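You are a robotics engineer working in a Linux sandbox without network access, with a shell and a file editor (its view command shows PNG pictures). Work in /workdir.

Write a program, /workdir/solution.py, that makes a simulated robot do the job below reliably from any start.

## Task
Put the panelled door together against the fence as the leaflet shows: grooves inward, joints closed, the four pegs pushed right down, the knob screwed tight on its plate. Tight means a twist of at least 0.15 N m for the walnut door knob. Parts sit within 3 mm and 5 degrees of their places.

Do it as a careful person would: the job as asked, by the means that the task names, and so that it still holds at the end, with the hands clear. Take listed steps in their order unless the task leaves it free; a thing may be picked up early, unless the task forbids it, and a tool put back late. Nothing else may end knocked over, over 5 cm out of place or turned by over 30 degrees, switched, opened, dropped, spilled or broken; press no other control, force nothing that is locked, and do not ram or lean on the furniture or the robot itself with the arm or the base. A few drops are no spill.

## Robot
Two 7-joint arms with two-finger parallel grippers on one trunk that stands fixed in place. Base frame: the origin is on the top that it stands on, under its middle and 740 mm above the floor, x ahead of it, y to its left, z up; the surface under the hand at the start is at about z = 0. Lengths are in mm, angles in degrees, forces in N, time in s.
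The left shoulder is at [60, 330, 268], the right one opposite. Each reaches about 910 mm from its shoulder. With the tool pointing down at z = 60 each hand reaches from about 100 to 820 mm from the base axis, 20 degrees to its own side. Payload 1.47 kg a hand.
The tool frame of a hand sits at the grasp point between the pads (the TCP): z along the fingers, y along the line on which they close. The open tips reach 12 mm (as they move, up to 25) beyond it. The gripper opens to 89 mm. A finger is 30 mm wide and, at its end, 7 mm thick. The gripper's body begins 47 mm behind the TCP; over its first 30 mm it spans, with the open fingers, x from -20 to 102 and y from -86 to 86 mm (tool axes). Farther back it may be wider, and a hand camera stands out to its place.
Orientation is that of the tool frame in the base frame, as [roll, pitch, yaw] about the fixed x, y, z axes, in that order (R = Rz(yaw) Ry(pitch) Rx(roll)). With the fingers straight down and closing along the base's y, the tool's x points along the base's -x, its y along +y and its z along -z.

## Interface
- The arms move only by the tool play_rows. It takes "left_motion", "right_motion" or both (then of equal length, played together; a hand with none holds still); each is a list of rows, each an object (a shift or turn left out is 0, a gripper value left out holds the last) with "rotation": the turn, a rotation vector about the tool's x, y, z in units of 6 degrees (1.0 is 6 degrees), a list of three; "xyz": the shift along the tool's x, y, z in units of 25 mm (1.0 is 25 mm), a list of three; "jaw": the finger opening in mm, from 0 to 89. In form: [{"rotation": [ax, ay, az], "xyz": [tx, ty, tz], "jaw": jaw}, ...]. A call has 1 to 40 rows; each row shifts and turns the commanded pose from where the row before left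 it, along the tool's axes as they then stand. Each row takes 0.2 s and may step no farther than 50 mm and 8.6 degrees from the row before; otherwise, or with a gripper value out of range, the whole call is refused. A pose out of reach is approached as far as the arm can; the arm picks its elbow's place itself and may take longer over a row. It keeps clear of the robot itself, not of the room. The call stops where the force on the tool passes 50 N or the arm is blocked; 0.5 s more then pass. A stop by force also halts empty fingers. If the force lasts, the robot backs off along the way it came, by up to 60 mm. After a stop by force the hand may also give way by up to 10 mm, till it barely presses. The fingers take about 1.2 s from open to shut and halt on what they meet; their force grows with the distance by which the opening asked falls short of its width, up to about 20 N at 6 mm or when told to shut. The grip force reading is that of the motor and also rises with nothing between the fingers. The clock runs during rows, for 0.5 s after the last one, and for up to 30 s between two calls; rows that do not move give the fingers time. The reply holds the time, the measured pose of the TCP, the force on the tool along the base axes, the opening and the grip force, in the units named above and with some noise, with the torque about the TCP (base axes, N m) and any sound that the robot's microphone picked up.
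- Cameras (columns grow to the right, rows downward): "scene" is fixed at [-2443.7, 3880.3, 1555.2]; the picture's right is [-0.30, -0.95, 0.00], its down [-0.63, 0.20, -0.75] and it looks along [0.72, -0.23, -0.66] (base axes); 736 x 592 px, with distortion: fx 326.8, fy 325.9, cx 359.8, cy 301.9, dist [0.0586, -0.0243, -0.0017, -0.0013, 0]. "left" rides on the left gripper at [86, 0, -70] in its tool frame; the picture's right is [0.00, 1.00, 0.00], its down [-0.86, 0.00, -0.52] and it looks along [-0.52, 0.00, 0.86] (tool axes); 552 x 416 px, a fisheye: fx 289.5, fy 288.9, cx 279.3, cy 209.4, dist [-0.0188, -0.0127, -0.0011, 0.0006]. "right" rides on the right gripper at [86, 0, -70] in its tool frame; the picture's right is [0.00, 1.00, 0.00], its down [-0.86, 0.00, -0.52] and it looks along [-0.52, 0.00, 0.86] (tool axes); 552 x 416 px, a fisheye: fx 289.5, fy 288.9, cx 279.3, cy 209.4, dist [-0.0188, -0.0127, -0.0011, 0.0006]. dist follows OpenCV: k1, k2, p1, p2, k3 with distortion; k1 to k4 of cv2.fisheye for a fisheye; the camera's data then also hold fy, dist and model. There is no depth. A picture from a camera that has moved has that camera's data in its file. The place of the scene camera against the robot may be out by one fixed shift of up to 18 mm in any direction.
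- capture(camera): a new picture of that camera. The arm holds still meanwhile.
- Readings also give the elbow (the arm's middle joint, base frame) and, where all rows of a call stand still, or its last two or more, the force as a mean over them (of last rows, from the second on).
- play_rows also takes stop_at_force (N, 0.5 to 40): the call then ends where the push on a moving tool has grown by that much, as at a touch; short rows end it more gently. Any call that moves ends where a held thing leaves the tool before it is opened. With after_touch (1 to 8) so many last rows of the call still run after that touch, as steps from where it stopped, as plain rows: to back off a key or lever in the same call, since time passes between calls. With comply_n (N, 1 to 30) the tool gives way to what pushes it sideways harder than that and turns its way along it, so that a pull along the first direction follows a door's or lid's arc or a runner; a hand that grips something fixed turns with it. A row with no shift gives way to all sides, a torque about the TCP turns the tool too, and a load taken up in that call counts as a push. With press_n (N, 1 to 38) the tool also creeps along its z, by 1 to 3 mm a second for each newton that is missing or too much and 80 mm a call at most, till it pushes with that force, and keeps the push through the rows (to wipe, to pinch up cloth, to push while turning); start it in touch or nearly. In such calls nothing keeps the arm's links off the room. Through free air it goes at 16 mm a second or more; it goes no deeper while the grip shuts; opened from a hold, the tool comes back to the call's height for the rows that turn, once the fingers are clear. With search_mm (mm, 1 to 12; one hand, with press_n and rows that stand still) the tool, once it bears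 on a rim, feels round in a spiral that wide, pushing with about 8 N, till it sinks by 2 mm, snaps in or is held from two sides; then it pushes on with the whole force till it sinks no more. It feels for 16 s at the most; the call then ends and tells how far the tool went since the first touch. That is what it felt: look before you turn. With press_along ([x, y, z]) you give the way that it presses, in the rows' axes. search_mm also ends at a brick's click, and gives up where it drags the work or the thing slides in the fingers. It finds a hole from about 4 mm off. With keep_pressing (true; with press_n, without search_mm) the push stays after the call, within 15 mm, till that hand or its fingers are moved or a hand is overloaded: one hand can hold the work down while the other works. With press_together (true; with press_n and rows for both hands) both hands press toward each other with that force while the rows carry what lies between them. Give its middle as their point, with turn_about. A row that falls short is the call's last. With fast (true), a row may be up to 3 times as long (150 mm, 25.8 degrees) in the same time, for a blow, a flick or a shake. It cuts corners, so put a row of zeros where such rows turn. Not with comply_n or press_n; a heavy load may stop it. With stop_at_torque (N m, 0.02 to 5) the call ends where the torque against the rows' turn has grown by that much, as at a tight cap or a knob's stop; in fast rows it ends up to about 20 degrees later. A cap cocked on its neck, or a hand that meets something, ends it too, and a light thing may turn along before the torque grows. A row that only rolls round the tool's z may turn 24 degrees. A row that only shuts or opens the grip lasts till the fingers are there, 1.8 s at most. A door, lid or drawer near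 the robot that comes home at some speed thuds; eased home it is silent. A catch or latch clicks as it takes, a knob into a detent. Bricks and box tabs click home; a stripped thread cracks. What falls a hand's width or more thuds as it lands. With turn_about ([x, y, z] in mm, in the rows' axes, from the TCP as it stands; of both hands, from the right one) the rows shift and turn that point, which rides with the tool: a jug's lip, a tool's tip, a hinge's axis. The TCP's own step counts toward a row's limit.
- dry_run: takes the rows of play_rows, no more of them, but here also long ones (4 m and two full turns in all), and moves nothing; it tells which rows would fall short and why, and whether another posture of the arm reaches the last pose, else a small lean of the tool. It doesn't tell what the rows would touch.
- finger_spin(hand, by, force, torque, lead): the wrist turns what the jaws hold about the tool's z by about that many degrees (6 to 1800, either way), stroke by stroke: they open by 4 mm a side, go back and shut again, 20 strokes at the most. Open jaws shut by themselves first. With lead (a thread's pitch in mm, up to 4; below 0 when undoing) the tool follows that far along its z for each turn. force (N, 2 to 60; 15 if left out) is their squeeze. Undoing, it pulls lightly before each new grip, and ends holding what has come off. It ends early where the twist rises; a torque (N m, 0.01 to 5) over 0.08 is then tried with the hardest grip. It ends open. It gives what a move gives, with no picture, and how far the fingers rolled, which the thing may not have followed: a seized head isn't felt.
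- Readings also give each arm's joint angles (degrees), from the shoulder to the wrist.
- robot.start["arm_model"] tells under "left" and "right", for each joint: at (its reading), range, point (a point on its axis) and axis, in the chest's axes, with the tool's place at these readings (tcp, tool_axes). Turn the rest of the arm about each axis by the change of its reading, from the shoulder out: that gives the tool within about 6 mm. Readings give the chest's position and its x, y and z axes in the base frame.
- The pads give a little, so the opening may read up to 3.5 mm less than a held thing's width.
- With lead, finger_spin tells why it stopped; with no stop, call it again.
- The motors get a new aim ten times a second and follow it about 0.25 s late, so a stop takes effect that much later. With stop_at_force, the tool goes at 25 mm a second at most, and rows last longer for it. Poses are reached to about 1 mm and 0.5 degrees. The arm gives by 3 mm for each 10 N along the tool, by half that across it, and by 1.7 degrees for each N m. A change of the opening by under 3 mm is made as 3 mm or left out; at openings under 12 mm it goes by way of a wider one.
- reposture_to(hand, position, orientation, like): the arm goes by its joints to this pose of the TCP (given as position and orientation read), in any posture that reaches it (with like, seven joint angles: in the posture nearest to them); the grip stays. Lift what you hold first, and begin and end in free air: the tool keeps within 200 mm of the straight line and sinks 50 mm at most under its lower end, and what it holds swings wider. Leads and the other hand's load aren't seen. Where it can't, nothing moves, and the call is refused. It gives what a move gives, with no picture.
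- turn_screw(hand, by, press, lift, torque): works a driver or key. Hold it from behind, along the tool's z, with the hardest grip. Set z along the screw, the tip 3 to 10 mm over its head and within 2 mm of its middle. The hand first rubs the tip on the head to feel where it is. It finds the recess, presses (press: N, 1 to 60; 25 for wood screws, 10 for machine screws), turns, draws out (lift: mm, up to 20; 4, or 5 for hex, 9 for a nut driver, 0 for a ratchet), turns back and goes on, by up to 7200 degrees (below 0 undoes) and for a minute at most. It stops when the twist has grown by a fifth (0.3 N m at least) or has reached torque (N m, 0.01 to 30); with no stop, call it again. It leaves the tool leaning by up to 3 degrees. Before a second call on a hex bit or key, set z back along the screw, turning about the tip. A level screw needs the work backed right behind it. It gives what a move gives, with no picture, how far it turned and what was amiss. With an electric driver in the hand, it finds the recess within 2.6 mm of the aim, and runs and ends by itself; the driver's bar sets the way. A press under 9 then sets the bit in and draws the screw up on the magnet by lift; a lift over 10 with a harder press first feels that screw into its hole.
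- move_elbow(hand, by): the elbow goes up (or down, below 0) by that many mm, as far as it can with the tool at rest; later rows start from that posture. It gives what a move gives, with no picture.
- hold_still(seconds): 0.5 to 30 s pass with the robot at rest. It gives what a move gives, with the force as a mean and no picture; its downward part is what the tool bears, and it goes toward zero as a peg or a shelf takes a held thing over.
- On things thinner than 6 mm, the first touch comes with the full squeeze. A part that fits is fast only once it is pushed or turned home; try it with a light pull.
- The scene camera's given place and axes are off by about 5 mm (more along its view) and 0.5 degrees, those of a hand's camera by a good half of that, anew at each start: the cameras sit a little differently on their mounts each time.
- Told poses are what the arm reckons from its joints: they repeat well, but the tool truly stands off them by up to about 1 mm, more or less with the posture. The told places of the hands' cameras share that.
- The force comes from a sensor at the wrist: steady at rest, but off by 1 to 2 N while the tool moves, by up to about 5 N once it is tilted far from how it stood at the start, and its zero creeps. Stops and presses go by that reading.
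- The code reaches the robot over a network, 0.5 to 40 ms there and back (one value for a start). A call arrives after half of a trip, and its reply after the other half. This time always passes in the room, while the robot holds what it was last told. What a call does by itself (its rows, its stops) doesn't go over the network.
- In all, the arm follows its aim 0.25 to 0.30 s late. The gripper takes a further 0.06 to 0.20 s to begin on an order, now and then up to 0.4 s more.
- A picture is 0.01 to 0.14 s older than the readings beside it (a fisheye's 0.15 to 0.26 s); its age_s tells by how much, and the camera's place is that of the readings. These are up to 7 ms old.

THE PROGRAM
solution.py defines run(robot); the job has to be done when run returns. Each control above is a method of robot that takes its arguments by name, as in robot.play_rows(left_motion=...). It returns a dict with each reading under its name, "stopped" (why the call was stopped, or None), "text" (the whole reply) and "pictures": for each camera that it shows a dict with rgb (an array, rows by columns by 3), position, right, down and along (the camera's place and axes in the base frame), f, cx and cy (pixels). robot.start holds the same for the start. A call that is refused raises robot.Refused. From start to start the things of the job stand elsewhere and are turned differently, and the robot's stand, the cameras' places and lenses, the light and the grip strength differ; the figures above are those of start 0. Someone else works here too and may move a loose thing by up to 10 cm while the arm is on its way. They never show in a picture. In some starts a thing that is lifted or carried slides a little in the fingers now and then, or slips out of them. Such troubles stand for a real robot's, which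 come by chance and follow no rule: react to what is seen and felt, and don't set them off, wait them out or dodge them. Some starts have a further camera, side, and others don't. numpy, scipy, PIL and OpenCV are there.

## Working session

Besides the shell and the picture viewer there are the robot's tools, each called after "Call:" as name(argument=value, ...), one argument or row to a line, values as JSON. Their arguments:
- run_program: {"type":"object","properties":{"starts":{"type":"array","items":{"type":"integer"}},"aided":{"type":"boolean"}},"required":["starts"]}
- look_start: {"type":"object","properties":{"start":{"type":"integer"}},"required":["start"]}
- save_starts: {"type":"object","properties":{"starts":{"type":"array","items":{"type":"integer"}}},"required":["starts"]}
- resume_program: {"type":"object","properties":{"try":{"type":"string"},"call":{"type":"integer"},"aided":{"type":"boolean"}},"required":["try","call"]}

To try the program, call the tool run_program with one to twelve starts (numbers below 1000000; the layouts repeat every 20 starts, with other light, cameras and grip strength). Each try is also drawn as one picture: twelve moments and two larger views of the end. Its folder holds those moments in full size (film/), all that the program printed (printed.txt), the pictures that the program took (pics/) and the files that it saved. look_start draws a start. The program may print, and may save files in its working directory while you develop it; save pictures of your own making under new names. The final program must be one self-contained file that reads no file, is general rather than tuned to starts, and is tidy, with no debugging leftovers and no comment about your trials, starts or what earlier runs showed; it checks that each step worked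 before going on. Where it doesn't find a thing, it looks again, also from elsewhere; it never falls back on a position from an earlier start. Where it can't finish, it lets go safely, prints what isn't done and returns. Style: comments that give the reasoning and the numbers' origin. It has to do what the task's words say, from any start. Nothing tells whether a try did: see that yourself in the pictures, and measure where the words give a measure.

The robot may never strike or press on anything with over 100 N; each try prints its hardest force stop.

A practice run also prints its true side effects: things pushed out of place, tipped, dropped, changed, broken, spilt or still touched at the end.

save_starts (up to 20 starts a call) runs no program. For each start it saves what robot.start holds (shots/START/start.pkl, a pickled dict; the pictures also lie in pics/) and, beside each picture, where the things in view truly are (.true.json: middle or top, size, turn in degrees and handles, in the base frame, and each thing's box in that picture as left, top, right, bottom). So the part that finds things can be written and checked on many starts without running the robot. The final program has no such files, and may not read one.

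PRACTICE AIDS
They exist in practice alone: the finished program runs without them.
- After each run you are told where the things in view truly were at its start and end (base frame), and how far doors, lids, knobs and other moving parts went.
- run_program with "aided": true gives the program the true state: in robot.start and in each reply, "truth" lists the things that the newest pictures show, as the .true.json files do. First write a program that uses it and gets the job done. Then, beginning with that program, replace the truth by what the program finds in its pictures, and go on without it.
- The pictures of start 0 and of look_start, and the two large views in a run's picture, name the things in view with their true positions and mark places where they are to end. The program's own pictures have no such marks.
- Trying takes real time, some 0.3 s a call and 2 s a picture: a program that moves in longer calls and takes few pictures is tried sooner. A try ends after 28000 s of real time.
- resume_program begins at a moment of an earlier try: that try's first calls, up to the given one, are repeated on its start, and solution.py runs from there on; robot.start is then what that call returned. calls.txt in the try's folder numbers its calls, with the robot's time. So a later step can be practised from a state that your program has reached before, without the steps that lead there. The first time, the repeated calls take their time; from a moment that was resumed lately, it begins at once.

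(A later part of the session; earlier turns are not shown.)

```bash
cd /workdir; cat src/f_handling.py
```

```text
# --------------------------------------------------------------------------
# Handling: picking up, laying down, dragging and pushing
# --------------------------------------------------------------------------

# How a kind is held: the width between the pads, the height of the fingertips over
# its foot, and how far off its middle it may be taken without tipping in the fingers.
Hold = namedtuple("Hold", "width tips offsets")
HOLDS = {"hinge stile": Hold(36, 3, (0, 25, -25, 50, -50)), "knob stile": Hold(36, 3, (0, 25, -25, 50, -50)),
         "end rail": Hold(36, 3, (0, 18, -18, 35, -35)), "narrow rail": Hold(26, 3, (0, 18, -18, 35, -35)),
         "panel": Hold(55, 2.5, (0, 18, -18, 35, -35)), "knob": Hold(28, 10, (0,)),
         "plate": Hold(26, 0.7, (0,)), "peg": Hold(8, 24, (0,))}
# The hand is `offset` along the thing, turned by `turn` against it, and leans by `lean`
# about the line on which it closes.
Grip = namedtuple("Grip", "arm offset turn lean", defaults=[0])
CLEARANCE = 10.0  # the fingers come down this much wider than the thing
LIFT = 32.0  # over the highest loose thing, the knob stile's stud


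def grip_pose(thing, grip, hold=None):
    hold = hold or HOLDS[thing.kind]
    flat = compose(thing.pose, [grip.offset, 0, grip.turn])
    return grip.arm.unwound(tips_at(flat, thing.z + hold.tips, hold.width, (0, grip.lean)))


def hovering(pose, opening):
    return raised(pose, max(HOVER + tip_depth(opening) - pose[2], 25))


class Handling(Bench):
    def grips(self, thing, room, leans=(0,)):
        """The grips that reach the thing where it lies, and have not failed there before."""
        hold = HOLDS[thing.kind]
        points, found = hand_points(hold.width + CLEARANCE), []
        turns = range(0, 360, 30 if thing.round else 180)
        for grip in itertools.starmap(Grip, itertools.product(self.arms, hold.offsets, turns, leans)):
            pose = grip_pose(thing, grip)
            if (grip.arm.reaches(pose) and grip.arm.reaches(hovering(pose, hold.width)) and room.passes(points, [pose])
                    and not any(arm is grip.arm and np.abs(pose - failed).max() < 8 for arm, failed in self.failed)):
                found.append(grip)
        return found

    def spots(self, thing, room, near, keep_off):
        """Free places for the thing, the least way from the poses `near` first."""
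        places = lattice(np.arange(-330, 61, 30), np.arange(-570, 571, 30), [0])
        places = [compose(self.fence, place) for place in places]
        places = [place for place in places if all(apart(place, arm.shoulder) > 280 for arm in self.arms)]
        places.sort(key=lambda place: sum(apart(place, pose) for pose in near))
        for place, yaw in itertools.product(places, (0, 180, 90, 270, 45, 135, 225, 315)):
            spot = thing.at(place + [0, 0, yaw])
            if room.takes(spot) and not (keep_off and keep_off.heights(spot.to_base(spot.underside), 12).any()):
                yield spot

    def plan(self, thing, goals, keep_off=None):
        """The next move toward one of the goals: (grip, where to), or None if no grip is
        to be had. Without goals, any place will do that is off the area `keep_off`."""
        for margin, spacing in ((5, 22), (1, 22), (1, 12)):
            room = self.room(margin, thing)
            # The knob is too tall for its foot to be dragged; near a shoulder a leaning hand takes it.
            leans = (0, 12, -12, 24, -24) if thing.kind == "knob" else (0,)
            here = self.grips(thing, room, leans)
            there = {goal: self.grips(goal, room) for goal in goals}
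            direct = [(grip, goal) for grip in here for goal in goals if grip in there[goal]]
            if direct:
                return min(direct, key=lambda way: self.effort(thing, *way))
            onward = {grip for grips in there.values() for grip in grips}
            if here and (onward or not goals) and (margin == 1 or not goals):
                near = [thing.pose] + [goal.pose for goal in goals[:1]]
                for spot in self.spots(thing, self.room(spacing, thing), near, keep_off):
                    grips = self.grips(spot, room, leans)
                    common = [grip for grip in here if grip in grips]
                    if common and (not goals or onward.intersection(grips)):
                        return min(((grip, spot) for grip in common), key=lambda way: self.effort(thing, *way))
        return None

    def effort(self, thing, grip, goal):
        """Prefers a grip at the middle, the arm already at work, and little turning."""
        rolls = [abs(grip.arm.roll(grip_pose(each, grip))) for each in (thing, goal)]
        turning = abs(grip_pose(thing, grip)[3] - grip_pose(goal, grip)[3])
        return 4 * abs(grip.offset) + 4 * abs(grip.lean) + 60 * (grip.arm is not self.working) + 0.5 * max(rolls) + 0.3 * turning

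    def fetch(self, thing, goals, keep_off=None):
        """Gets the thing into a hand that can take it to one of the goals, by way of the
        table where one grip does not serve for both ends. Returns (grip, goal)."""
        for _ in range(5):
            way = self.plan(thing, goals, keep_off)
            if way is None:
                self.drag(thing)
                continue
            grip, goal = self.take(thing, way[0]), way[1]
            if goal in goals or not goals:
                return grip, goal
            self.lay(thing, grip, goal)
        raise Retry(f"cannot get hold of the {thing.kind}")

    def bring(self, thing, goals, keep_off=None):
        self.lay(thing, *self.fetch(thing, goals, keep_off))

    def seize(self, thing, grip, hold=None):
        """Comes down round the thing from above it and shuts."""
        arm, hold = grip.arm, hold or HOLDS[thing.kind]
        pose = grip_pose(thing, grip, hold)
        above = hovering(pose, hold.width)
        if np.abs(above - arm.pose).max() > 4:
            self.travel(arm, above, hold.width + CLEARANCE)
        self.failed.append((arm, pose))
        if arm.move(raised(pose, 25), pose, step=5, touch=8):
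            raise Retry(f"the fingers came down on something at the {thing.kind}")
        arm.set_jaw(0)
        self.check_hold(arm, thing, hold)
        self.failed.pop()
        # The pads centre the thing and turn it with them; only its lengthwise place is its own.
        along = relative(arm.measured()[[0, 1, 3]], thing.pose)[0]
        missed = along - relative(pose[[0, 1, 3]], thing.pose)[0]
        thing.pose, self.held = compose(arm.pose[[0, 1, 3]], [along, 0, -grip.turn]), thing
        return grip if thing.round else grip._replace(offset=grip.offset - missed * math.cos(math.radians(grip.turn)))

    def check_hold(self, arm, thing, hold=None):
        width = (hold or HOLDS[thing.kind]).width
        if not width - 4.5 < arm.read("opening") < width + 2:  # the pads give by up to 3.5 mm
            raise Retry(f"the {thing.kind} is not in the fingers")

    def sight(self, arm, thing):
        """Measures a thing from above. A peg has its place in the block, if it is there."""
        if thing.kind != "peg":
            return self.measure(arm, thing)
        block = self.fixed["peg block"]
        seat = relative(block.pose, thing.pose)
        view = self.measure(arm, block)
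        thing.pose = compose(block.pose, seat)
        if not self.shows_peg([view], thing):
            raise Retry("the peg is not where it was")
        return view

    def take(self, thing, grip):
        arm, hold = grip.arm, HOLDS[thing.kind]
        self.travel(arm, hovering(grip_pose(thing, grip), hold.width), hold.width + CLEARANCE)
        self.sight(arm, thing)
        grip = self.seize(thing, grip)
        self.way_back = grip, thing.at(thing.pose, thing.z)
        self.follow(arm, [raised(arm.pose, LIFT)], step=16)
        self.check_hold(arm, thing)
        return grip

    def lay(self, thing, grip, goal):
        arm, pose = grip.arm, grip_pose(goal, grip)
        self.travel(arm, raised(pose, LIFT))
        self.check_hold(arm, thing)
        self.follow(arm, [raised(pose, -0.3)], step=5, touch=10)
        if arm.measured()[2] > pose[2] + 10:
            raise Retry(f"something is in the way of the {thing.kind}")
        thing.z = goal.z
        self.release(arm)
        self.sight(arm, thing)

    def release(self, arm, wider=CLEARANCE):
        """Opens a little and goes straight up."""
        self.held = self.way_back = None
        opening = arm.set_jaw(min(arm.read("opening") + 1.5 + wider, OPEN))
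        self.follow(arm, [hovering(arm.pose, opening)], step=25, rest=2)

    def let_go(self):
        """Leaves the working hand empty and over the table. What it carries is put back
        where it was taken, or else set down on the spot: it is never dropped."""
        arm = self.working
        if self.way_back:
            try:
                self.follow(arm, [hovering(arm.pose, arm.read("opening"))], step=10)
                self.check_hold(arm, self.held)
                self.lay(self.held, *self.way_back)
            except Retry:
                if self.held and arm.read("opening") > 3:
                    arm.move(raised(arm.pose, -self.held.z), step=4, touch=5)
        if self.held or arm.pose[2] < HOVER + tip_depth(0) - 5:
            self.release(arm, 6)

    @staticmethod
    def pressing(arm, flat, z, roll):
        """The pose that puts the tips of the shut fingers on a point, leaning them toward
        the shoulder as far as the reach demands; None if 35 degrees are not enough."""
        bearing = arm.bearing(flat)
        for lean in range(0, 36, 5):
            pose = hand_pose([*flat[:2], bearing + 180 - roll], z, lean * turn_z(roll - 180)[:2, 1])
            tips = lattice([-15, 15], [-7, 7], [tip_depth(0)]) @ hand_axes(pose).T
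            pose[:3] -= tips[tips[:, 2] < tips[:, 2].min() + 0.1].mean(0)
            if arm.reaches(pose, -6) and arm.reaches(raised(pose, LIFT), -6):
                return pose
        return None

    def drag(self, thing):
        """Draws a thing that cannot be gripped where it lies (too near a shoulder or a
        neighbour) into the open, with the shut fingers pressing on its top."""
        tight, wide, points = self.room(0, thing), self.room(6, thing), hand_points(0)
        top = thing.z + max(solid.high[2] for solid in thing.solids[:2])
        spot = compose(thing.pose, [22 * (thing.kind == "knob stile"), 0, 0])  # beside the stud
        for length, heading in itertools.product(range(20, 200, 15), range(0, 360, 15)):
            shift = turn_z(heading)[:, 0] * length
            if not all(tight.takes(thing.at(thing.pose + shift * s)) for s in spaced(8 / length, 1, 5 / length)):
                continue
            if not all(self.grips(thing.at(thing.pose + shift * s), wide) for s in (1, 1 - 10 / length)):
                continue
            for arm, roll in itertools.product(sorted(self.arms, key=lambda a: apart(a.shoulder, spot)), (90, -90, 0)):
                start = self.pressing(arm, spot, top, roll)
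                path = [] if start is None else between([start, start + [*shift, 0, 0, 0]])
                if path and all(map(arm.reaches, path)) and tight.passes(points, path):
                    return self.drag_along(arm, thing, start, shift)
        raise Retry(f"the {thing.kind} is hemmed in")

    def drag_along(self, arm, thing, start, shift):
        above, before = raised(start, LIFT), thing.pose.copy()
        # The hand takes its lean on the way in from where it can still stand upright.
        out = compose([*arm.shoulder[:2], arm.bearing(start)], [max(apart(start, arm.shoulder), 250), 0, 0])
        upright = hand_pose([*out[:2], start[3]], HOVER + tip_depth(0))
        self.travel(arm, upright, 0)
        self.follow(arm, [above], rest=2)
        self.measure(arm, thing)
        start = start + [*(thing.pose - before)[:2], 0, 0, 0, 0]
        # 2.5 mm past the touch, the arm's give makes about 8 N.
        if arm.move(raised(start, -2.5), step=4, touch=20):
            raise Retry(f"the fingers came down on something at the {thing.kind}")
        arm.move(arm.pose + [*shift, 0, 0, 0], step=8, touch=20)
        thing.pose[:2] += (arm.pose - start)[:2]
        self.follow(arm, [raised(arm.pose, LIFT), upright], rest=2)
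        self.measure(arm, thing)

    def push(self, contact, distance, force, spread):
        """Pushes from the point `contact` ([x, y, heading]) on for `distance` mm, or till the
        force is reached. The edges of the fingers, `spread` apart, are upright and keep the
        thing square; where there is no room for that, the back of a finger does it."""
        for turn, opening, depth in ((180, spread, 15), (0, spread, 15), (90, 0, 9), (270, 0, 9)):
            start, end = (hand_pose(compose(contact, [s - depth, 0, turn]), 3 + tip_depth(opening))
                          for s in (-4, distance))
            for arm in self.arms:
                start, end = arm.unwound(start), arm.unwound(end)
                if arm.reaches(start) and arm.reaches(end) and self.clear_of_tall(opening, end):
                    self.travel(arm, hovering(start, opening), opening)
                    if arm.move(start, step=5, touch=8):
                        raise Retry("the fingers came down on something")
                    arm.move(end, step=1.5, touch=force, rest=2)
                    self.follow(arm, [start, hovering(start, opening)], step=25, rest=2)
                    return arm
        raise Retry("no hand can push there")

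    def clear_of_tall(self, opening, pose):
        leaflet = [thing for thing in self.things if thing.kind == "leaflet"]
        return Room(self.clutter, leaflet, 2).passes(hand_points(opening), [pose])
```

```bash
cd /workdir; cat src/g_door.py
```

```text
# --------------------------------------------------------------------------
# The door, in the leaflet's order
# --------------------------------------------------------------------------

# Places in the fence's axes. They follow from the parts' sizes: stiles 36 wide, rails
# 108 between the shoulders, and three equal openings of 46 between the rails.
PLACES = [("hinge stile", (-18, 0, 90)), ("end rail", (-90, 113, 180)), ("panel", (-90, 72, 0)),
          ("narrow rail", (-90, 36, 0)), ("panel", (-90, 0, 0)), ("narrow rail", (-90, -36, 0)),
          ("panel", (-90, -72, 0)), ("end rail", (-90, -113, 0)), ("knob stile", (-162, 0, -90))]
# The hole farthest from the block comes first, while there is a choice of pegs to reach it with.
PEGS = [(stile, hole) for stile in (0, 8) for hole in PEG_HOLES]
STEPS = [kind for kind, _ in PLACES] + ["peg"] * len(PEGS) + ["plate", "knob"]

# Where each is laid down, from its place: clear of its joint (tenons are 26 long, the
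# fence's arms 30), and with room for an opening finger beside it.
LAID = [(-38, 0), (-34, 0)] + [(-14, -25)] * 5 + [(-34, -22), (-38, 0)]
STILE_SHORT = -20.0  # how far a stile can go in with a finger still in front of it
# A rail is led by its rear tenon, as the panel leaves no room for a finger beside its body.
BY_TENON, TENON_BEHIND = Hold(24, 3, ()), 79.0
# Where to try a hole, along and across the pads. It takes a thing from 0.8 mm off; the
# pads centre the thing across, so only along them can it be far out.
PECKS = [(0, 0), (1.2, 0), (-1.2, 0), (0.6, 1.1), (-0.6, -1.1), (-0.6, 1.1), (0.6, -1.1),
         (2.5, 0), (-2.5, 0), (3.8, 0), (-3.8, 0)]
PITCH = 1.0  # the knob sank 6.5 mm in six turns
TWIST = 0.22  # N m: the 0.15 asked for, and a margin for the wrist's sensor
ATTEMPTS = 14


class Door(Handling):
    @property
    def frame(self):
        """The door's own axes: the fence's, shifted by the hinge stile's play between its arms."""
        if not self.built:
            return self.fence
        return compose(self.fence, [0, relative(self.fence, self.built[0].pose)[1], 0])

    def place(self, number, dx=0.0, dy=0.0):
        return compose(self.frame, np.add(PLACES[number][1], [dx, dy, 0]))

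    def misplacement(self, number, part):
        """How far the part is from its place, in the fence's axes."""
        off = relative(self.frame, part.pose) - PLACES[number][1]
        return np.array([off[0], off[1], wrap(off[2], 180)])

    def lies_ready(self, number, part):
        """Whether the part is where it gets laid down, or further in, and the right way round."""
        dx, dy, turn = relative(self.frame, part.pose) - PLACES[number][1]
        period = 180 if part.kind in ("panel", "narrow rail") else 360
        return (part.groove_known and abs(wrap(turn, period)) < 7
                and LAID[number][0] - 12 < dx < 4 and LAID[number][1] - 12 < dy < 8)

    def choose(self, number):
        """Of equal parts: one on the site, else the nearest one that can be gripped."""
        site = Thing("site", self.fence)
        return min((thing for thing in self.loose if thing.kind == PLACES[number][0]), key=lambda thing: (
            not self.lies_ready(number, thing), not site.heights(thing.to_base(thing.underside)).any(),
            not self.grips(thing, self.room(1, thing)), apart(thing.pose, self.fence)))

    def make_room(self, part, laid, home):
        """Moves off the site what lies where the part and the fingers round it will be."""
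        for thing in list(self.loose):
            outline = thing.to_base(thing.underside)
            if thing is not part and (laid.heights(outline, 40).any() or home.heights(outline, 15).any()):
                self.bring(thing, [], Thing("site", self.fence))

    def find_groove(self, rail):
        """An end rail's groove shows as a dark band, but only from well to the side."""
        darkness = {}
        for side in (1, -1):
            # The camera 140 mm to the side and as high, looking across the rail or along it.
            poses = [hand_pose(compose(compose(rail.pose, [along, 140 * side, 90 * side + turn]), [-86, 0, 180]), 72)
                     for turn in (0, 30, -30, 60, -60) for along in (0, 40, -40)]
            arms = sorted(self.arms, key=lambda arm: arm is not self.working)
            for arm, pose in itertools.islice(self.reachable(poses, OPEN, arms), 1):
                self.travel(arm, pose, OPEN)
                view = self.measure(arm, rail)
                face = rail.to_base(lattice([0], [18 * side], [0]) + lattice(np.arange(-45, 46, 2), [0], [15, 10, 3]))
                red = view.colours(face)[:, 0].reshape(-1, 3)
                seen = np.isfinite(red).all(1) & (cast(self.things, view.eye, face[2::3] - view.eye)[0] > 0.98)
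                if seen.sum() > 8:
                    upper, middle, lower = np.median(red[seen], axis=0)
                    darkness[side] = 1 - 2 * middle / (upper + lower)
            if abs(darkness.get(side, 0.1) - 0.1) > 0.07:
                break
        if not darkness:
            raise Retry("cannot see the end rail's sides")
        if darkness.get(1, 0.1) < darkness.get(-1, 0.1):
            rail.pose[2] += 180
        rail.groove_known = True

    def inspect(self, number, part):
        """Measures the part and the hinge stile in one picture from above the joint."""
        middle = relative(self.fence, part.pose)
        poses = [hand_pose(compose(self.fence, [min(middle[0] + 25, -70), y, 180]), 95)
                 for y in (middle[1], middle[1] + 40)]
        for arm, pose in itertools.islice(self.reachable(poses, 60), 1):
            self.travel(arm, pose, 60)
            self.measure(arm, part, [thing for thing in self.built[:2] if thing is not part])
            return self.misplacement(number, part)
        raise Retry("no hand can look at the joint")

    def slide(self, number, part, steps, hold=None, behind=0.0):
        """Grips the part where it lies and slides it along the table through the steps
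        (dx, dy, force), given from its place. It is taken `behind` mm back from its middle."""
        hold = hold or HOLDS[part.kind]
        offset = -behind * round(math.cos(math.radians(part.pose[2] - self.fence[2])))
        goal = part.at(self.place(number, *steps[-1][:2]) + [0, 0, 180 * round(
            wrap(part.pose[2] - self.place(number)[2]) / 180)])
        # Near a shoulder the hand has to lean; past 24 degrees its camera would come down on the door.
        grips = [Grip(arm, offset, turn, lean) for arm in self.arms for turn in (0, 180) for lean in range(-24, 25, 6)]
        for grip in sorted(grips, key=lambda g: (abs(g.lean), g.arm is not self.working,
                                                 abs(grip_pose(part, g)[3] - g.arm.pose[3]))):
            poses = [grip_pose(each, grip, hold) for each in (part, goal)]
            if all(grip.arm.reaches(pose) and self.clear_of_tall(hold.width + CLEARANCE, pose) for pose in poses):
                break
        else:
            raise Retry(f"no hand can slide the {part.kind}")
        grip = self.seize(part, grip, hold)
        for dx, dy, force in steps:
            goal.pose[:2] = self.place(number, dx, dy)[:2]
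            if self.follow(grip.arm, [raised(grip_pose(goal, grip, hold), -0.4)], step=2, touch=force, rest=1):
                break
        part.z = 0.0
        self.release(grip.arm, 6)

    def shove(self, part, heading, back, distance, force, spread, aside=0.0):
        """Pushes the part on by `distance`, at its face `back` mm behind its middle."""
        contact = compose([*part.pose[:2], self.fence[2] + heading], [-back, aside, 0])
        self.push(contact, distance, force, spread)
        part.pose[:2] += distance * turn_z(contact[2])[:2, 0]

    def advance(self, number, part):
        """Looks at the part and does the next thing that it needs. False once it is home."""
        dx, dy, turn = self.inspect(number, part)
        if "stile" in part.kind:
            if dx < STILE_SHORT - 8:
                self.slide(number, part, [(-32, 0, 10), (STILE_SHORT, 0, 20)])
                dx = self.misplacement(number, part)[0]
            elif dx > -1.0 and abs(turn) < 0.5:
                return False
            # 2 mm past its place, the arm's give makes 13 N.
            self.shove(part, 0, 18, 2 - dx, 30, 70)
            part.pose = self.place(number)
        elif part.kind == "end rail":
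            if dx > -1.0 and abs(dy - 80 * math.radians(turn)) < 1.0:  # the rear tenon's tip
                return False
            lead_in = [(-30, min(dy, 0) / 2, 10), (-30, 0, 10)] if dx < -25 else []
            self.slide(number, part, lead_in + [(1.0, 0, 20)], BY_TENON, TENON_BEHIND)
        elif dx < -1.2 and dy > -18:
            self.shove(part, 0, 58.5, -dx, 10, 0 if part.kind == "narrow rail" else 30)
        elif dy < -1.0 or abs(turn) > 1.5:
            if dx < -1.2:
                self.slide(number, part, [(0, dy, 10)])
                dy = self.misplacement(number, part)[1]
            self.shove(part, 90, HOLDS[part.kind].width / 2, -dy, 10, 50)
            part.pose[2] -= self.misplacement(number, part)[2]
        else:
            return False
        return True

    def settle(self, number, part):
        if all(self.advance(number, part) for _ in range(5)):
            raise Retry(f"the {part.kind} does not go home")

    def fit(self, number):
        part, laid = self.choose(number), self.place(number, *LAID[number])
        self.make_room(part, part.at(laid), part.at(self.place(number)))
        if not part.groove_known:
            self.find_groove(part)
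        if not self.lies_ready(number, part):
            turns = (0, 180) if part.kind in ("panel", "narrow rail") else (0,)
            self.bring(part, [part.at(laid + [0, 0, turn]) for turn in turns])
        if part.kind == "knob stile":
            # The end rails can swing by 2 degrees in their mortises, 5 mm at the free tenons.
            for rail in (1, 7):
                self.settle(rail, self.built[rail])
        self.settle(number, part)
        self.done(part)

    # ---- pegs, plate and knob

    def hold_over(self, thing, stile, spot, z):
        """Fetches the thing and holds it over a spot on a stile, where it is to stand at
        height z. Returns the arm and the pose that puts it there."""
        def seat(yaw):
            return thing.at([*stile.to_base([*spot, 0])[:2], yaw], z)

        grip, goal = self.fetch(thing, [seat(yaw) for yaw in range(0, 360, 30)])
        arm = grip.arm
        self.travel(arm, raised(grip_pose(goal, grip), LIFT))
        self.check_hold(arm, thing)
        self.measure(arm, stile, [thing] * (thing.kind != "peg"))
        return arm, arm.pose + [*(seat(0).origin - thing.origin), 0, 0, 0]

    def thread(self, arm, home, rim):
        """Lowers the held thing to `home` past a rim `rim` mm above it. If it lands on the
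        rim it is lifted and tried a little aside: to feel round would drag the door along."""
        for along, across in PECKS:
            aim = home + [*turn_z(home[3]) @ [along, across, 0], 0, 0, 0]
            self.follow(arm, [raised(aim, rim + 3)], step=10, rest=1)
            if not self.follow(arm, [raised(aim, rim - 5)], step=1.2, touch=4):
                # 2 mm too deep, the arm's give makes 7 N.
                self.follow(arm, [raised(aim, -2)], step=2, touch=15)
                return
            self.follow(arm, [raised(aim, rim + 3)], step=10)
            self.check_hold(arm, self.held)
        raise Retry(f"the {self.held.kind} does not go in")

    def done(self, thing):
        self.loose.remove(thing)
        self.built.append(thing)

    def peg(self, stile, hole):
        def ways(peg):
            room = self.room(1, peg)
            goals = [peg.at([*stile.to_base([*hole, 0])[:2], yaw]) for yaw in range(0, 360, 30)]
            return len(set(self.grips(peg, room)) & {grip for goal in goals for grip in self.grips(goal, room)})

        peg = max((thing for thing in self.loose if thing.kind == "peg"), key=ways)
        arm, home = self.hold_over(peg, stile, hole, 0.0)
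        self.thread(arm, home, THICK)
        self.release(arm)
        # A firm push on its head. Right down, it stands on the table, 38 high.
        peg.z = 0.0
        arm.set_jaw(0)
        arm.move(hand_pose(arm.pose[[0, 1, 3]], peg.top + tip_depth(0) - 6), step=2, touch=25, rest=2)
        height = arm.measured()[2] - tip_depth(0)
        self.follow(arm, [hovering(arm.pose, 0)], step=25, rest=2)
        if abs(height - peg.top) > 2.5:
            raise Retry("the peg is not right down")
        self.done(peg)

    def plate(self):
        plate, stile = next(thing for thing in self.loose if thing.kind == "plate"), self.built[8]
        arm, home = self.hold_over(plate, stile, STUD, THICK)
        self.thread(arm, home, STUD_TOP - THICK)
        plate.z = THICK
        self.release(arm)
        self.measure(arm, plate, [stile])
        if apart(plate.pose, stile.to_base([*STUD, 0])) > 3:
            raise Retry("the plate is not on the stud")
        self.done(plate)

    def knob(self):
        knob = next(thing for thing in self.loose if thing.kind == "knob")
        arm, home = self.hold_over(knob, self.built[8], STUD, self.built[-1].top)
        self.follow(arm, [raised(home, 10)], step=10, rest=1)
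        self.follow(arm, [raised(home, 2)], step=1, touch=4)
        self.way_back = None
        for _ in range(6):
            reply = arm.reading = self.robot.finger_spin(hand=arm.side, by=1800, lead=PITCH, torque=TWIST)
            if reply["stopped"]:
                break
        arm.pose = arm.measured()
        tight = "torque" in (reply["stopped"] or "") and arm.pose[2] < home[2] + 2
        knob.z = self.built[-1].top
        self.release(arm, 0)
        self.measure(arm, knob)
        if not tight:
            raise Retry("the knob is not tight")
        self.done(knob)

    def square_up(self):
        """Screwing may have shifted the door: centres it, and closes it up against the fence."""
        stile = self.built[8]
        for _ in range(3):
            self.inspect(8, stile)
            aside = relative(self.fence, stile.pose)[1]
            if abs(aside) > 1.5:
                rail = stile.at(compose(self.fence, [-90, aside + math.copysign(113, aside), 0]))
                self.shove(rail, -math.copysign(90, aside), 18, abs(aside), 15, 50)
            self.shove(stile, 0, 18, 2 - self.misplacement(8, stile)[0], 30, 70)
            stile.pose = compose(self.fence, PLACES[8][1])
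            dx, _, turn = self.inspect(8, stile)
            if dx > -1.2 and abs(turn) < 0.7 and abs(relative(self.fence, stile.pose)[1]) < 2:
                return
        raise Retry("the door does not lie square against the fence")

    # ---- the whole job

    def step(self):
        number = len(self.built)
        if number < len(PLACES):
            self.fit(number)
        elif STEPS[number] == "peg":
            stile, hole = PEGS[number - len(PLACES)]
            self.peg(self.built[stile], hole)
        elif STEPS[number] == "plate":
            self.plate()
        else:
            self.knob()

    def build(self):
        self.get_up()
        calibrated = False
        for _ in range(ATTEMPTS):
            try:
                views = self.survey()
                if not calibrated:
                    self.calibrate(views)
                    calibrated = True
                while len(self.built) < len(STEPS):
                    self.step()
                return self.square_up()
            except Retry as trouble:
                print(f"Looking again: {trouble}.")
                self.clear_hand()
        raise GiveUp("too much went wrong")

    def clear_hand(self):
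        try:
            self.let_go()
        except Retry as trouble:
            print(f"While letting go: {trouble}.")


def run(robot):
    door = Door(robot)
    try:
        door.build()
        print("The door is together.")
    except (GiveUp, Retry, robot.Refused) as trouble:
        print(f"Stopped: {trouble}. Not done: {', '.join(STEPS[len(door.built):] or ['squaring up'])}.")
        door.clear_hand()
    try:
        door.rise(door.working)
    except (Retry, robot.Refused) as trouble:
        print(f"The hand stays low: {trouble}.")
```

```bash
cd /workdir; for f in dev/mk.py dev/m1.py dev/harness.py dev/ed.py dev/lg.sh dev/show.py dev/offline.py dev/dry.py dev/dry.sh dev/log.py; do echo "#### $f"; cat $f; done; ls runs; nproc; free -g
```

```text
#### dev/mk.py
# usage: mk.py [dev_main.py [state.pkl]]
import sys,glob,zlib,base64
s=''.join(open(f).read() for f in sorted(glob.glob('/workdir/src/*.py')))
if len(sys.argv)>1:
    st=base64.b64encode(zlib.compress(open(sys.argv[2],'rb').read())).decode() if len(sys.argv)>2 else ''
    s+='\n'+open('/workdir/dev/log.py').read()+open('/workdir/dev/harness.py').read()+f'STATE={st!r}\n'+open(sys.argv[1]).read()
open('/workdir/solution.py','w').write(s.rstrip('\n')+'\n')
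compile(s,'solution.py','exec')
#### dev/m1.py

def run(robot):
    import traceback
    spy=Spy(robot); t0=time.time()
    dev_trace(Door,spy,['fit','bring','take','lay','seize','drag','measure','slide','push','survey','find_groove','inspect','peg','plate','knob','square_up','thread','let_go','identify'])
    step=Door.step
    def logged(self):
        step(self); dev_state(self,len(self.built))
    Door.step=logged
    clear=Door.clear_hand
    def cleared(self):
        e=sys.exc_info()[1]; spy.log('RETRY',e,'>'.join(x.name for x in traceback.extract_tb(e.__traceback__) if x.name not in('g','logged'))); print('  at call',spy.n,'step',len(self.built)); clear(self); dev_state(self,f'r{spy.n}')
    Door.clear_hand=cleared
    job=dev_load(Door,spy,STATE) if STATE else Door(spy)
    if STATE:
        first=[1]; survey=job.survey
        job.survey=lambda:(first.pop() and None) if first and not RESURVEY else survey()
        job.calibrate=lambda v:None; job.get_up=lambda:None
    globals()['Door']=lambda r:job
    try: real_run(spy)
    except Exception: print(traceback.format_exc()[-700:])
    spy.save(); print('real',round(time.time()-t0))
#### dev/harness.py
def dev_state(job,name):
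    d={k:v for k,v in job.__dict__.items() if k not in('robot','arms','right','left','working','held','failed','way_back','survey','calibrate','get_up')}
    pk=lambda t:(t.kind,t.pose,t.z)
    d['fixed']={k:pk(t) for k,t in job.fixed.items()}; d['built']=[pk(t) for t in job.built]; d['loose']=[pk(t) for t in job.loose]
    d['arms']=[{k:v for k,v in a.__dict__.items() if k not in('robot','reading')} for a in job.arms]; d['working']=job.working and job.working.side
    pickle.dump(d,open(f'state_{name}.pkl','wb')); job.robot.log('=== state',name,'after call',job.robot.n)
def dev_load(cls,spy,blob_):
    import zlib,base64
    d=pickle.loads(zlib.decompress(base64.b64decode(blob_))); job=cls.__new__(cls); job.robot=spy; arms=[]
    for a in d.pop('arms'):
        arm=Arm.__new__(Arm); arm.__dict__.update(a); arm.robot=spy; arm.reading=spy.start; arms.append(arm)
    job.failed=[]; job.way_back=None; job.__dict__.update(d); job.arms=job.right,job.left=tuple(arms); job.held=None
    job.working={'right':arms[0],'left':arms[1],None:None}[d['working']]
    job.fixed={k:Thing(*t) for k,t in d['fixed'].items()}; job.built=[Thing(*t) for t in d['built']]; job.loose=[Thing(*t) for t in d['loose']]
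    if 'right_position' not in spy.start:
        r=spy.play_rows(right_motion=[{}])
        for a in arms: a.reading=r
    return job
def dev_trace(cls,spy,names):
    for n in names:
        def wrapit(f,n=n):
            def g(self,*a,**k):
                show=lambda x:(f'{x.kind}{x.pose.round(1)}' if isinstance(x,Thing) else x.side if isinstance(x,Arm) else f'G({x.arm.side},{x.offset:.1f},{x.turn})' if isinstance(x,Grip) else '..' if isinstance(x,(list,View)) else str(x))
                spy.log('>',n,*map(show,a))
                r=f(self,*a,**k)
                if n=='measure': spy.log('<',show(a[1]))
                if n=='inspect': spy.log('  off',a[0],r)
                if n=='identify': spy.log('  missing',r,'built',len(self.built),*map(show,self.loose))
                return r
            return g
        if hasattr(cls,n): setattr(cls,n,wrapit(getattr(cls,n)))
import sys
real_run=run
RESURVEY=False
#### dev/ed.py
def edit(path,*pairs):
    s=open('/workdir/src/'+path).read()
    for a,b in zip(pairs[::2],pairs[1::2]):
        if isinstance(a,tuple):
            assert s.count(a[0])==1,(path,a[0],s.count(a[0])); i=s.index(a[0]); j=s.index(a[1],i+1) if a[1] else len(s); s=s[:i]+b+s[j:]
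        else:
            assert s.count(a)==1,(path,a,s.count(a)); s=s.replace(a,b)
    open('/workdir/src/'+path,'w').write(s)
#### dev/lg.sh
# lg.sh run from to : compact log between two call numbers
awk -v a=$2 -v b=$3 '/^#/{n=substr($1,2)+0} n>=a&&n<=b' runs/$1/log.txt | sed -e "s/{'stop_at_force': /{F/" -e 's/ o\[\([^,]*\), \([^,]*\), \([^]]*\)\]/ y\3/' -e 's/ T\[[^]]*\]//' -e 's/ J\[[^]]*\]//' -e 's/ play / /' -e 's/capture /cap /' -e 's/, /,/g' -e 's/  */ /g' ${4:+-e} ${4:+'s/ e\[[^]]*\]//'} | grep -v '^> measure' | cut -c1-${W:-150}
#### dev/show.py
# show.py run state pic... : draws matches of the state's things on pictures
exec(open('/workdir/dev/offline.py').read())
def state(run,name):
    d=pickle.load(open(f'{run}/state_{name}.pkl','rb'))
    E={a['side']:a['camera_error'] for a in d['arms']}
    return d,E,{k:Thing(*t) for k,t in d['fixed'].items()},[Thing(*t) for t in d['built']],[Thing(*t) for t in d['loose']]
def overlay(v,free,things,sc=2,reach=3):
    im=cv2.resize(v.picture['rgb'],None,fx=sc,fy=sc,interpolation=cv2.INTER_CUBIC)
    for t in free:
        m=match_rims(v,t,things,reach)
        for p,r in zip(v.project(t.to_base(m.points)),misfits(m)):
            cv2.circle(im,tuple(np.round((p+.5)*sc-.5).astype(int).tolist()),1,(0,255,0) if abs(r)<1.2 else (255,0,0),-1)
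    return im
def save(ims,cols=2,scale=1,name='a'):
    ims=list(ims)
    while len(ims)%cols: ims.append(ims[0]*0)
    im=np.vstack([np.hstack(ims[i:i+cols]) for i in range(0,len(ims),cols)])
    cv2.imwrite(f'/workdir/v/{name}.png',cv2.resize(im,None,fx=scale,fy=scale,interpolation=cv2.INTER_AREA)[...,::-1])
class Dummy:
    def __init__(s): s.n=0; s.start={'right_position':0}; s.Refused=KeyError
    def log(s,*a): print(*a)
def job_of(run,name):
    d=pickle.load(open(f'{run}/state_{name}.pkl','rb')); job=Door.__new__(Door); job.robot=Dummy(); arms=[]
    for a in d.pop('arms'):
        arm=Arm.__new__(Arm); arm.__dict__.update(a); arm.robot=job.robot; arm.reading={f'{arm.side}_opening':arm.jaw}; arms.append(arm)
    job.failed=[]; job.way_back=None; job.__dict__.update(d); job.arms=job.right,job.left=tuple(arms); job.held=None
    job.working={'right':arms[0],'left':arms[1],None:None}[d['working']]
    job.fixed={k:Thing(*t) for k,t in d['fixed'].items()}; job.built=[Thing(*t) for t in d['built']]; job.loose=[Thing(*t) for t in d['loose']]
    return job
def rect(v,frame,z,xr,yr,s=.15,grid=5):
    g=np.stack(np.meshgrid(np.arange(*xr,s),np.arange(*yr,s),indexing='ij'),-1)[::-1,::-1]
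    P=Thing('fence',frame).to_base(np.dstack([g,np.full(g.shape[:2],z)]))
    im=cv2.remap(v.picture['rgb'],v.project(P).astype(np.float32),None,cv2.INTER_CUBIC).copy()
    if grid:
      for x in range(int(np.ceil(xr[0]/grid))*grid,int(xr[1]),grid):
        for y in range(int(np.ceil(yr[0]/grid))*grid,int(yr[1]),grid):
            cv2.circle(im,(int(round((g[0,0,1]-y)/s)),int(round((g[0,0,0]-x)/s))),1,(255,0,0) if x%10 or y%10 else (255,255,0),-1)
    return im
def by_call(V,n): return [v for v in V if v.picture['n']==n][0]
def truth(v,word=''):
    return [(t['name'][:12],t['centre'],t['yaw'],t['tilt']) for t in v.picture['truth'] or [] if word in t['name']]
def run_views(run,name):
    d,E,fixed,built,loose=state(run,name); return load_views(run,E)[0],fixed,built,loose
#### dev/offline.py
# loads the final-style sources for offline tests
import glob,pickle,time,sys
for f in sorted(glob.glob('/workdir/src/*.py')): exec(compile(open(f).read(),f,'exec'))
np.set_printoptions(precision=2,suppress=True,linewidth=200)
sys.path.insert(0,'/workdir')
from plot_layouts import things as layout_things
KIND={'maple panel':'panel','walnut peg':'peg','brass knob plate':'plate','walnut door knob':'knob','door leaflet':'leaflet'}
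def true_things(T):
    out=[]
    for t in T:
        k=KIND.get(t['name'],t['name'])
        if k in SHAPES: out.append(Thing(k,[*t['centre'][:2],t['yaw']+(90 if k=='leaflet' else 0)],z=t['foot_top_z'][0]))
    return out
def layout(s):
    T=true_things(layout_things(s%20)); p=[t for t in T if t.kind=='plate'][0].pose
    return T+[Thing('fence',[p[0]+65,p[1]+400,0]),Thing('peg block',[p[0]+55,p[1]+775,0])]
def load_views(run,errors=None):
    errors=errors or {'left':np.zeros(6),'right':np.zeros(6)}; V=[]
    for p in pickle.load(open(run+'/pics.pkl','rb')):
        h=p['hand']; r=p['reading']; a=Arm.__new__(Arm); a.side=h; a.reading=r; a.pose=np.zeros(6)
        v=View(p,errors[h],a.measured(),r[h+'_opening']); v.hand=h; v.tool=a.measured(); V.append(v)
    return V,errors
#### dev/dry.py
# kinematic dry run of the planner over layouts: no physics, no pictures
exec(open('/workdir/dev/show.py').read())
import traceback
REF=job_of('runs/012_start0',13)
def dry(s,verbose=False,prepare=None):
    start=pickle.load(open(f'/workdir/shots/{s}/start.pkl','rb'))
    class R: pass
    r=R(); r.start=start; r.Refused=KeyError
    job=Door(r); T=layout(s); stats={'len':0,'drag':0,'take':0,'bad':0,'high':0}; log=[]
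    job.fixed={t.kind:t for t in T if t.kind in('fence','leaflet','peg block')}
    p=[t for t in T if t.kind=='plate'][0]; job.fixed['plate stand']=Thing('plate stand',p.pose)
    job.loose=[t for t in T if t.kind in PARTS]
    f=job.fence; C=np.zeros(GRID.shape[:2],np.float32)
    C[GRID[...,1]<f[1]-635]=TALL; C[GRID[...,0]>f[0]+260]=TALL; C[GRID[...,0]<0]=TALL
    for y in(330,-330): C[np.hypot(GRID[...,0]-60,GRID[...,1]-y)<62]=TALL
    job.clutter=C
    for arm in job.arms:
        arm.reading={f'{arm.side}_opening':OPEN}
        def move(*goals,step=45,jaw=None,touch=None,rest=0,arm=arm):
            path=between([arm.pose,*goals])
            if not all(arm.reaches(p,8) for p in path): stats['bad']+=1; log.append(f'UNREACH {arm.side} {arm.pose} {goals} {traceback.extract_stack()[-3].name}')
            stats['len']+=len(path)*8/step*.2+.9
            if job.held and max(g[2] for g in goals)>130: stats['high']+=1
            arm.pose=np.array(goals[-1],float)
            if jaw is not None: arm.jaw=arm.reading[f'{arm.side}_opening']=jaw
        def set_jaw(o,arm=arm): arm.jaw=arm.reading[f'{arm.side}_opening']=o; return o
        arm.move=move; arm.set_jaw=set_jaw; arm.measured=lambda arm=arm:arm.pose.copy(); arm.look=lambda:None
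    job.measure=lambda *a,**k:None; job.shows_peg=lambda *a:True
    def hold(arm,thing,hold=None): arm.reading[f'{arm.side}_opening']=(hold or HOLDS[thing.kind]).width
    job.check_hold=hold
    def groove(rail):
        ok=False
        for side in (1,-1):
            poses = [hand_pose(compose(compose(rail.pose, [along, 140 * side, 90 * side + turn]), [-86, 0, 180]), 72) for turn in (0, 30, -30, 60, -60) for along in (0, 40, -40)]
            for arm,pose in itertools.islice(job.reachable(poses,OPEN,sorted(job.arms,key=lambda a:a is not job.working)),1):
                job.travel(arm,pose,OPEN); ok=True
            if ok: break
        if not ok: raise Retry('groove')
        rail.groove_known=True
    job.find_groove=groove
    for n in('take','drag_along','lay'):
        def w(f,n=n):
            def g(*a):
                stats[n[:4]]=stats.get(n[:4],0)+1
                log.append(n+' '+' '.join(f'{x.kind}{x.pose.round()}' if isinstance(x,Thing) else x.side if isinstance(x,Arm) else f'{x.arm.side},{x.offset:.0f},{x.turn}' if isinstance(x,Grip) else str(np.round(x)) for x in a)); return f(*a)
            return g
        setattr(job,n,w(getattr(job,n)))
    def spin(**k): return {**job.working.reading,'stopped':'torque'}
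    r.finger_spin=spin
    if prepare: prepare(job)
    t0=time.time(); res='ok'
    try:
        job.left.pose=job.station(job.left,15,PARKED_Z); job.right.pose=job.station(job.right,-15,OVERVIEW_Z); job.use(job.right)
        while len(job.built)<len(STEPS):
            try: job.step()
            except Retry as e:
                if 'right down' in str(e): job.done([t for t in job.loose if t.kind=='peg' and t.z==0][0])
                elif 'not tight' in str(e): job.done([t for t in job.loose if t.kind=='knob'][0])
                else: raise
        job.square_up(); job.rise(job.working)
    except Retry as e:
        res=f'FAIL step {len(job.built)}: {e} in '+'>'.join(x.name for x in traceback.extract_tb(e.__traceback__)[1:] if x.name!='g')
    print(s,job.fence[:2],res,' '.join(f'{k}={v:.0f}' for k,v in stats.items() if v and k!='lay'),f'{time.time()-t0:.0f}s',flush=True)
    for l in log if verbose else [l for l in log if 'UNREACH' in l][:1]: print('   ',l[:220])
    return job
if __name__=='__main__':
    for s in sys.argv[2:] or range(20): dry(int(s),sys.argv[1]=='v')
#### dev/dry.sh
cd /workdir; export OMP_NUM_THREADS=1; (timeout 560 python3 dev/dry.py q 0 1 2 3 4 5 6 7 8 9 > v/d1.txt 2>&1 &  timeout 560 python3 dev/dry.py q 10 11 12 13 14 15 16 17 18 19 > v/d2.txt 2>&1; wait); cat v/d1.txt v/d2.txt
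#### dev/log.py
import pickle, time
np.set_printoptions(precision=2,suppress=True,linewidth=200)
class Spy:
    """wraps the robot: logs every call and keeps pictures"""
    def __init__(s,robot,start=None):
        s._r=robot; s.Refused=robot.Refused; s.start=start or robot.start; s.pics=[]; s.n=0; s.last=dict(robot.start); s.f=open('log.txt','w'); s.tag=''; s.truth=None
    def log(s,*a): print(*a,file=s.f,flush=True)
    def __getattr__(s,name):
        fn=getattr(s._r,name)
        def call(**k):
            r=fn(**k); s.n+=1
            if r.get('truth'): s.truth=r['truth']
            if name=='capture':
                h=k['camera']; p=dict(r['pictures'][h]); p.update(hand=h,n=s.n,tag=s.tag,truth=r.get('truth'),reading={a:b for a,b in s.last.items() if a.startswith(h)})
                s.pics.append(p); s.log(f"#{s.n} capture {h} -> pic {len(s.pics)-1}")
            elif name!='dry_run':
                s.last=r; h=k.get('hand') or ('left' if 'left_motion' in k else 'right')
                o={a:b for a,b in k.items() if 'motion' not in a and a not in('hand','like','position','orientation')}
                extra={a:b for a,b in r.items() if not a.startswith(('left','right','chest')) and a not in('text','clock','stopped','truth','pictures')}
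                g=lambda n:r[h+'_'+n]
                s.log(f"#{s.n} {name[:4]} {h[0]} {o or ''} t{r['clock']} p{g('position')} o{g('orientation')} F{g('force')} T{g('torque')} w{g('opening')} g{g('finger_force')} J{[int(x) for x in g('joint angles')]} e{[int(x) for x in g('elbow')]} {(r['stopped'] or '')[:150]} {extra or ''}")
            return r
        return call
    def save(s): pickle.dump(s.pics,open('pics.pkl','wb'))
002_start2
003_start0
004_start0
005_start0
006_start0
007_start0
007_start17
007_start3
007_start6
008_start0
009_start0
010_start0
011_start0
012_start0
013_start0
014_start0
015_start21
015_start23
015_start26
015_start33
015_start35
015_start37
2
               total        used        free      shared  buff/cache   available
Mem:               3           0           3           0           0           3
Swap:              0           0           0
```

```bash
cd /workdir; ls runs/015_start33 runs/015_start33/film; grep -n "slide\|RETRY" runs/015_start33/log.txt | head -20; echo; awk '/^#/{n=substr($1,2)+0} n>=74&&n<=96' runs/015_start33/log.txt | cut -c1-230
```

```text
runs/015_start33:
calls.txt
film
film.png
log.txt
pics
pics.pkl
printed.txt
solution.py
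state_r158.pkl
state_r223.pkl
state_r280.pkl
state_r91.pkl

runs/015_start33/film:
00_0s.png
01_32s.png
02_62s.png
03_93s.png
04_123s.png
05_159s.png
06_190s.png
07_236s.png
08_293s.png
09_363s.png
10_428s.png
11_510s.png
107:> slide 0 hinge stile[ 432.7 -109.3   89.8] ..
119:RETRY the fingers came down on something build>step>fit>settle><genexpr>>advance>shove>push
206:RETRY the hinge stile is not where it was build>step>fit>settle><genexpr>>advance>inspect>measure
285:RETRY the fingers came down on something build>step>fit>settle><genexpr>>advance>shove>push
354:RETRY cannot find: peg run>build>survey

#74 play r  t159.2 p[433.6, -110.5, 59.5] o[-179.9, 0.1, 89.9] F[0.4, -0.2, -1.0] T[0.03, 0.06, 0.0] w36.0 g28.2 J[27, 10, 2, 136, 0, 34, -58] e[150, -280, 548]  {'head pan, tilt': [-8.9, 58.7]}
#75 play r {'stop_at_force': 10.0} t161.2 p[433.4, -109.7, 28.1] o[-179.9, 0.1, 89.9] F[-0.4, 0.5, 2.1] T[-0.19, 0.02, -0.03] w36.0 g28.2 J[31, 14, 0, 136, 0, 28, -59] e[167, -264, 537]  {'head pan, tilt': [-8.9, 58.7]}
#76 play r  t162.4 p[433.5, -109.8, 27.0] o[-179.9, 0.1, 89.9] F[0.2, -0.1, 0.3] T[0.01, 0.02, 0.0] w47.6 g0.0 J[31, 14, 0, 136, 0, 28, -59] e[167, -265, 538]  {'head pan, tilt': [-8.9, 58.7]}
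#77 play r  t163.7 p[433.5, -110.2, 73.2] o[-179.9, 0.1, 89.9] F[0.3, -0.1, 0.0] T[0.02, 0.04, -0.01] w47.6 g0.1 J[31, 8, 0, 135, 0, 36, -59] e[140, -282, 550]  {'head pan, tilt': [-8.9, 58.7]}
> measure right hinge stile[ 433.4 -109.5   90. ]
#78 capture right -> pic 23
< hinge stile[ 433.2 -109.2   89.8]
> inspect 0 hinge stile[ 433.2 -109.2   89.8]
#79 play r  t167.4 p[419.0, -109.5, 94.5] o[-179.9, 0.0, 0.3] F[0.5, -0.1, -0.1] T[0.01, 0.06, 0.0] w59.6 g0.1 J[37, 3, -5, 137, 0, 39, 30] e[117, -293, 558]  {'head pan, tilt': [-8.9, 58.7]}
> measure right hinge stile[ 433.2 -109.2   89.8] ..
#80 capture right -> pic 24
< hinge stile[ 432.7 -109.3   89.8]
  off 0 [-38.68   0.65  -0.23]
> slide 0 hinge stile[ 432.7 -109.3   89.8] ..
> seize hinge stile[ 432.7 -109.3   89.8] G(right,-0.0,180) Hold(width=36, tips=3, offsets=(0, 25, -25, 50, -50))
#81 play r  t171.2 p[432.6, -109.3, 74.5] o[180.0, 0.1, 89.9] F[0.1, -0.2, -0.2] T[0.03, 0.0, -0.01] w45.6 g0.0 J[28, 7, 1, 135, 0, 36, -58] e[140, -284, 551]  {'head pan, tilt': [-8.9, 58.7]}
#82 play r {'stop_at_force': 8.0} t173.9 p[433.0, -108.8, 27.6] o[180.0, 0.1, 89.8] F[0.2, -0.2, 0.0] T[0.02, 0.02, 0.0] w45.6 g0.1 J[32, 14, -1, 136, 0, 28, -59] e[167, -263, 538]  {'head pan, tilt': [-8.9, 58.7]}
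#83 play r  t175.3 p[432.8, -108.8, 27.7] o[180.0, 0.1, 89.9] F[-0.1, -0.2, 0.7] T[-0.19, 0.03, -0.06] w36.0 g27.9 J[32, 14, -1, 136, 0, 28, -59] e[167, -263, 538]  {'head pan, tilt': [-8.9, 58.7]}
#84 play r {'stop_at_force': 10.0} t176.9 p[439.5, -109.7, 27.7] o[180.0, 0.2, 89.8] F[-0.4, 0.8, 2.4] T[0.01, -0.02, 0.05] w36.0 g27.9 J[32, 15, -1, 135, 0, 29, -60] e[169, -262, 536]  {'head pan, tilt': [-8.9, 58.7]}
#85 play r {'stop_at_force': 20.0} t178.8 p[446.4, -109.3, 27.4] o[-179.5, 0.2, 91.6] F[-9.8, -3.0, 8.4] T[-0.06, 0.19, 0.82] w36.0 g27.4 J[31, 16, -1, 133, 0, 30, -62] e[175, -261, 533]  {'head pan, tilt': [-8.9, 58.7]}
#86 play r  t180.2 p[446.5, -109.5, 27.3] o[-179.5, 0.2, 91.7] F[0.2, 0.4, -0.2] T[-0.06, 0.02, 0.0] w43.6 g0.0 J[31, 16, -1, 133, 0, 30, -62] e[175, -261, 533]  {'head pan, tilt': [-8.9, 58.7]}
#87 play r  t181.6 p[451.1, -110.0, 73.3] o[179.9, -0.2, 90.2] F[0.3, 0.2, -0.2] T[-0.03, 0.02, -0.01] w43.6 g0.0 J[30, 10, -1, 132, 0, 36, -61] e[149, -278, 547]  {'head pan, tilt': [-8.9, 58.7]}
> push [ 433.4  -109.93    0.04] 22.000000000000064 30 70
#88 play r  t185.2 p[414.4, -109.6, 68.6] o[-179.9, -0.2, -0.1] F[0.4, 0.0, -0.2] T[0.0, 0.04, 0.0] w69.6 g0.1 J[39, 6, -7, 139, 1, 34, 31] e[127, -283, 554]  {'head pan, tilt': [-8.9, 58.7]}
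#89 play r {'stop_at_force': 8.0} t187.7 p[415.3, -109.5, 36.0] o[-179.4, -0.4, 0.0] F[-0.5, -1.2, 2.4] T[0.11, 0.04, 0.02] w69.6 g0.4 J[38, 11, -6, 140, 3, 28, 29] e[147, -268, 545] stopped in row 10 (right hand): the force on th
RETRY the fingers came down on something build>step>fit>settle><genexpr>>advance>shove>push
> let_go
#90 play r  t188.7 p[414.2, -109.9, 34.8] o[180.0, -0.2, 0.1] F[0.7, 0.2, 0.0] T[-0.03, 0.09, 0.0] w76.4 g0.0 J[38, 11, -6, 140, 2, 28, 30] e[147, -267, 544]  {'head pan, tilt': [-8.9, 58.7]}
#91 play r  t190.0 p[414.6, -109.3, 66.5] o[-179.8, 0.2, 0.0] F[0.2, 0.1, -0.2] T[-0.02, 0.02, 0.0] w76.4 g0.0 J[38, 6, -6, 139, 1, 34, 30] e[130, -282, 552]  {'head pan, tilt': [-8.9, 58.7]}
=== state r91 after call 91
> survey
#92 play r  t193.2 p[389.0, -240.6, 321.2] o[179.7, 0.4, 14.9] F[0.2, -0.1, -0.3] T[0.01, 0.02, 0.0] w76.4 g0.0 J[29, -27, -11, 126, -5, 80, 5] e[-12, -382, 552]  {'head pan, tilt': [-8.9, 58.7]}
#93 play r  t194.6 p[401.1, -168.9, 319.0] o[179.8, 0.4, -0.2] F[0.2, -0.2, -0.2] T[0.03, 0.01, 0.0] w88.4 g0.0 J[29, -19, -3, 121, -1, 78, 26] e[18, -356, 562]  {'head pan, tilt': [-8.9, 58.7]}
#94 capture right -> pic 25
#95 play r  t196.4 p[426.8, -423.6, 321.2] o[-179.9, 0.4, 6.5] F[0.3, -0.2, 0.2] T[0.02, 0.03, 0.0] w88.4 g0.0 J[20, -22, -28, 120, -10, 79, -10] e[4, -376, 557]  {'head pan, tilt': [-8.9, 58.7]}
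#96 play r  t197.9 p[440.0, -549.5, 321.8] o[179.9, 0.2, 9.9] F[0.6, 0.5, -0.3] T[-0.07, 0.07, 0.0] w88.4 g0.0 J[16, -10, -42, 109, -7, 78, -33] e[53, -369, 563]  {'head pan, tilt': [-8.9, 58.7]}
```

```bash
cd /workdir; for s in 21 23 26 33 35 37; do echo "== $s"; cat runs/015_start$s/printed.txt | head -30 | cut -c1-160; done
```

```text
== 21
Stopped: cannot find: peg. Not done: hinge stile, end rail, panel, narrow rail, panel, narrow rail, panel, end rail, knob stile, peg, peg, peg, peg, plate, knob
  at call 60 step 0
real 161
== 23
Looking again: no hand can slide the hinge stile.
  at call 80 step 0
Stopped: cannot find: peg. Not done: hinge stile, end rail, panel, narrow rail, panel, narrow rail, panel, end rail, knob stile, peg, peg, peg, peg, plate, knob
  at call 137 step 0
real 342
== 26
Stopped: cannot find: peg. Not done: hinge stile, end rail, panel, narrow rail, panel, narrow rail, panel, end rail, knob stile, peg, peg, peg, peg, plate, knob
  at call 60 step 0
real 163
== 33
Looking again: the fingers came down on something.
  at call 89 step 0
Looking again: the hinge stile is not where it was.
  at call 158 step 0
Looking again: the fingers came down on something.
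  at call 221 step 0
Stopped: cannot find: peg. Not done: hinge stile, end rail, panel, narrow rail, panel, narrow rail, panel, end rail, knob stile, peg, peg, peg, peg, plate, knob
  at call 280 step 0
real 634
== 35
Looking again: the fingers came down on something at the hinge stile.
  at call 49 step 0
Looking again: the fingers came down on something.
  at call 123 step 0
Looking again: the panel is not where it was.
  at call 284 step 4
Looking again: the panel is not where it was.
  at call 334 step 4
Looking again: the fingers came down on something at the end rail.
  at call 541 step 8
Looking again: the peg is not where it was.
  at call 588 step 9
Looking again: the peg is not where it was.
  at call 610 step 9
Looking again: the peg is not where it was.
  at call 658 step 9
Looking again: the peg is not where it was.
  at call 680 step 9
Looking again: the peg is not where it was.
  at call 702 step 9
Looking again: the peg is not where it was.
  at call 749 step 9
Looking again: the peg is not where it was.
  at call 796 step 9
Looking again: the peg is not where it was.
  at call 819 step 9
Looking again: the peg is not where it was.
  at call 843 step 9
Stopped: too much went wrong. Not done: peg, peg, peg, peg, plate, knob.
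  at call 843 step 9
== 37
Looking again: the fingers came down on something.
  at call 416 step 8
Stopped: cannot find: peg. Not done: knob stile, peg, peg, peg, peg, plate, knob.
  at call 487 step 8
real 1078
```

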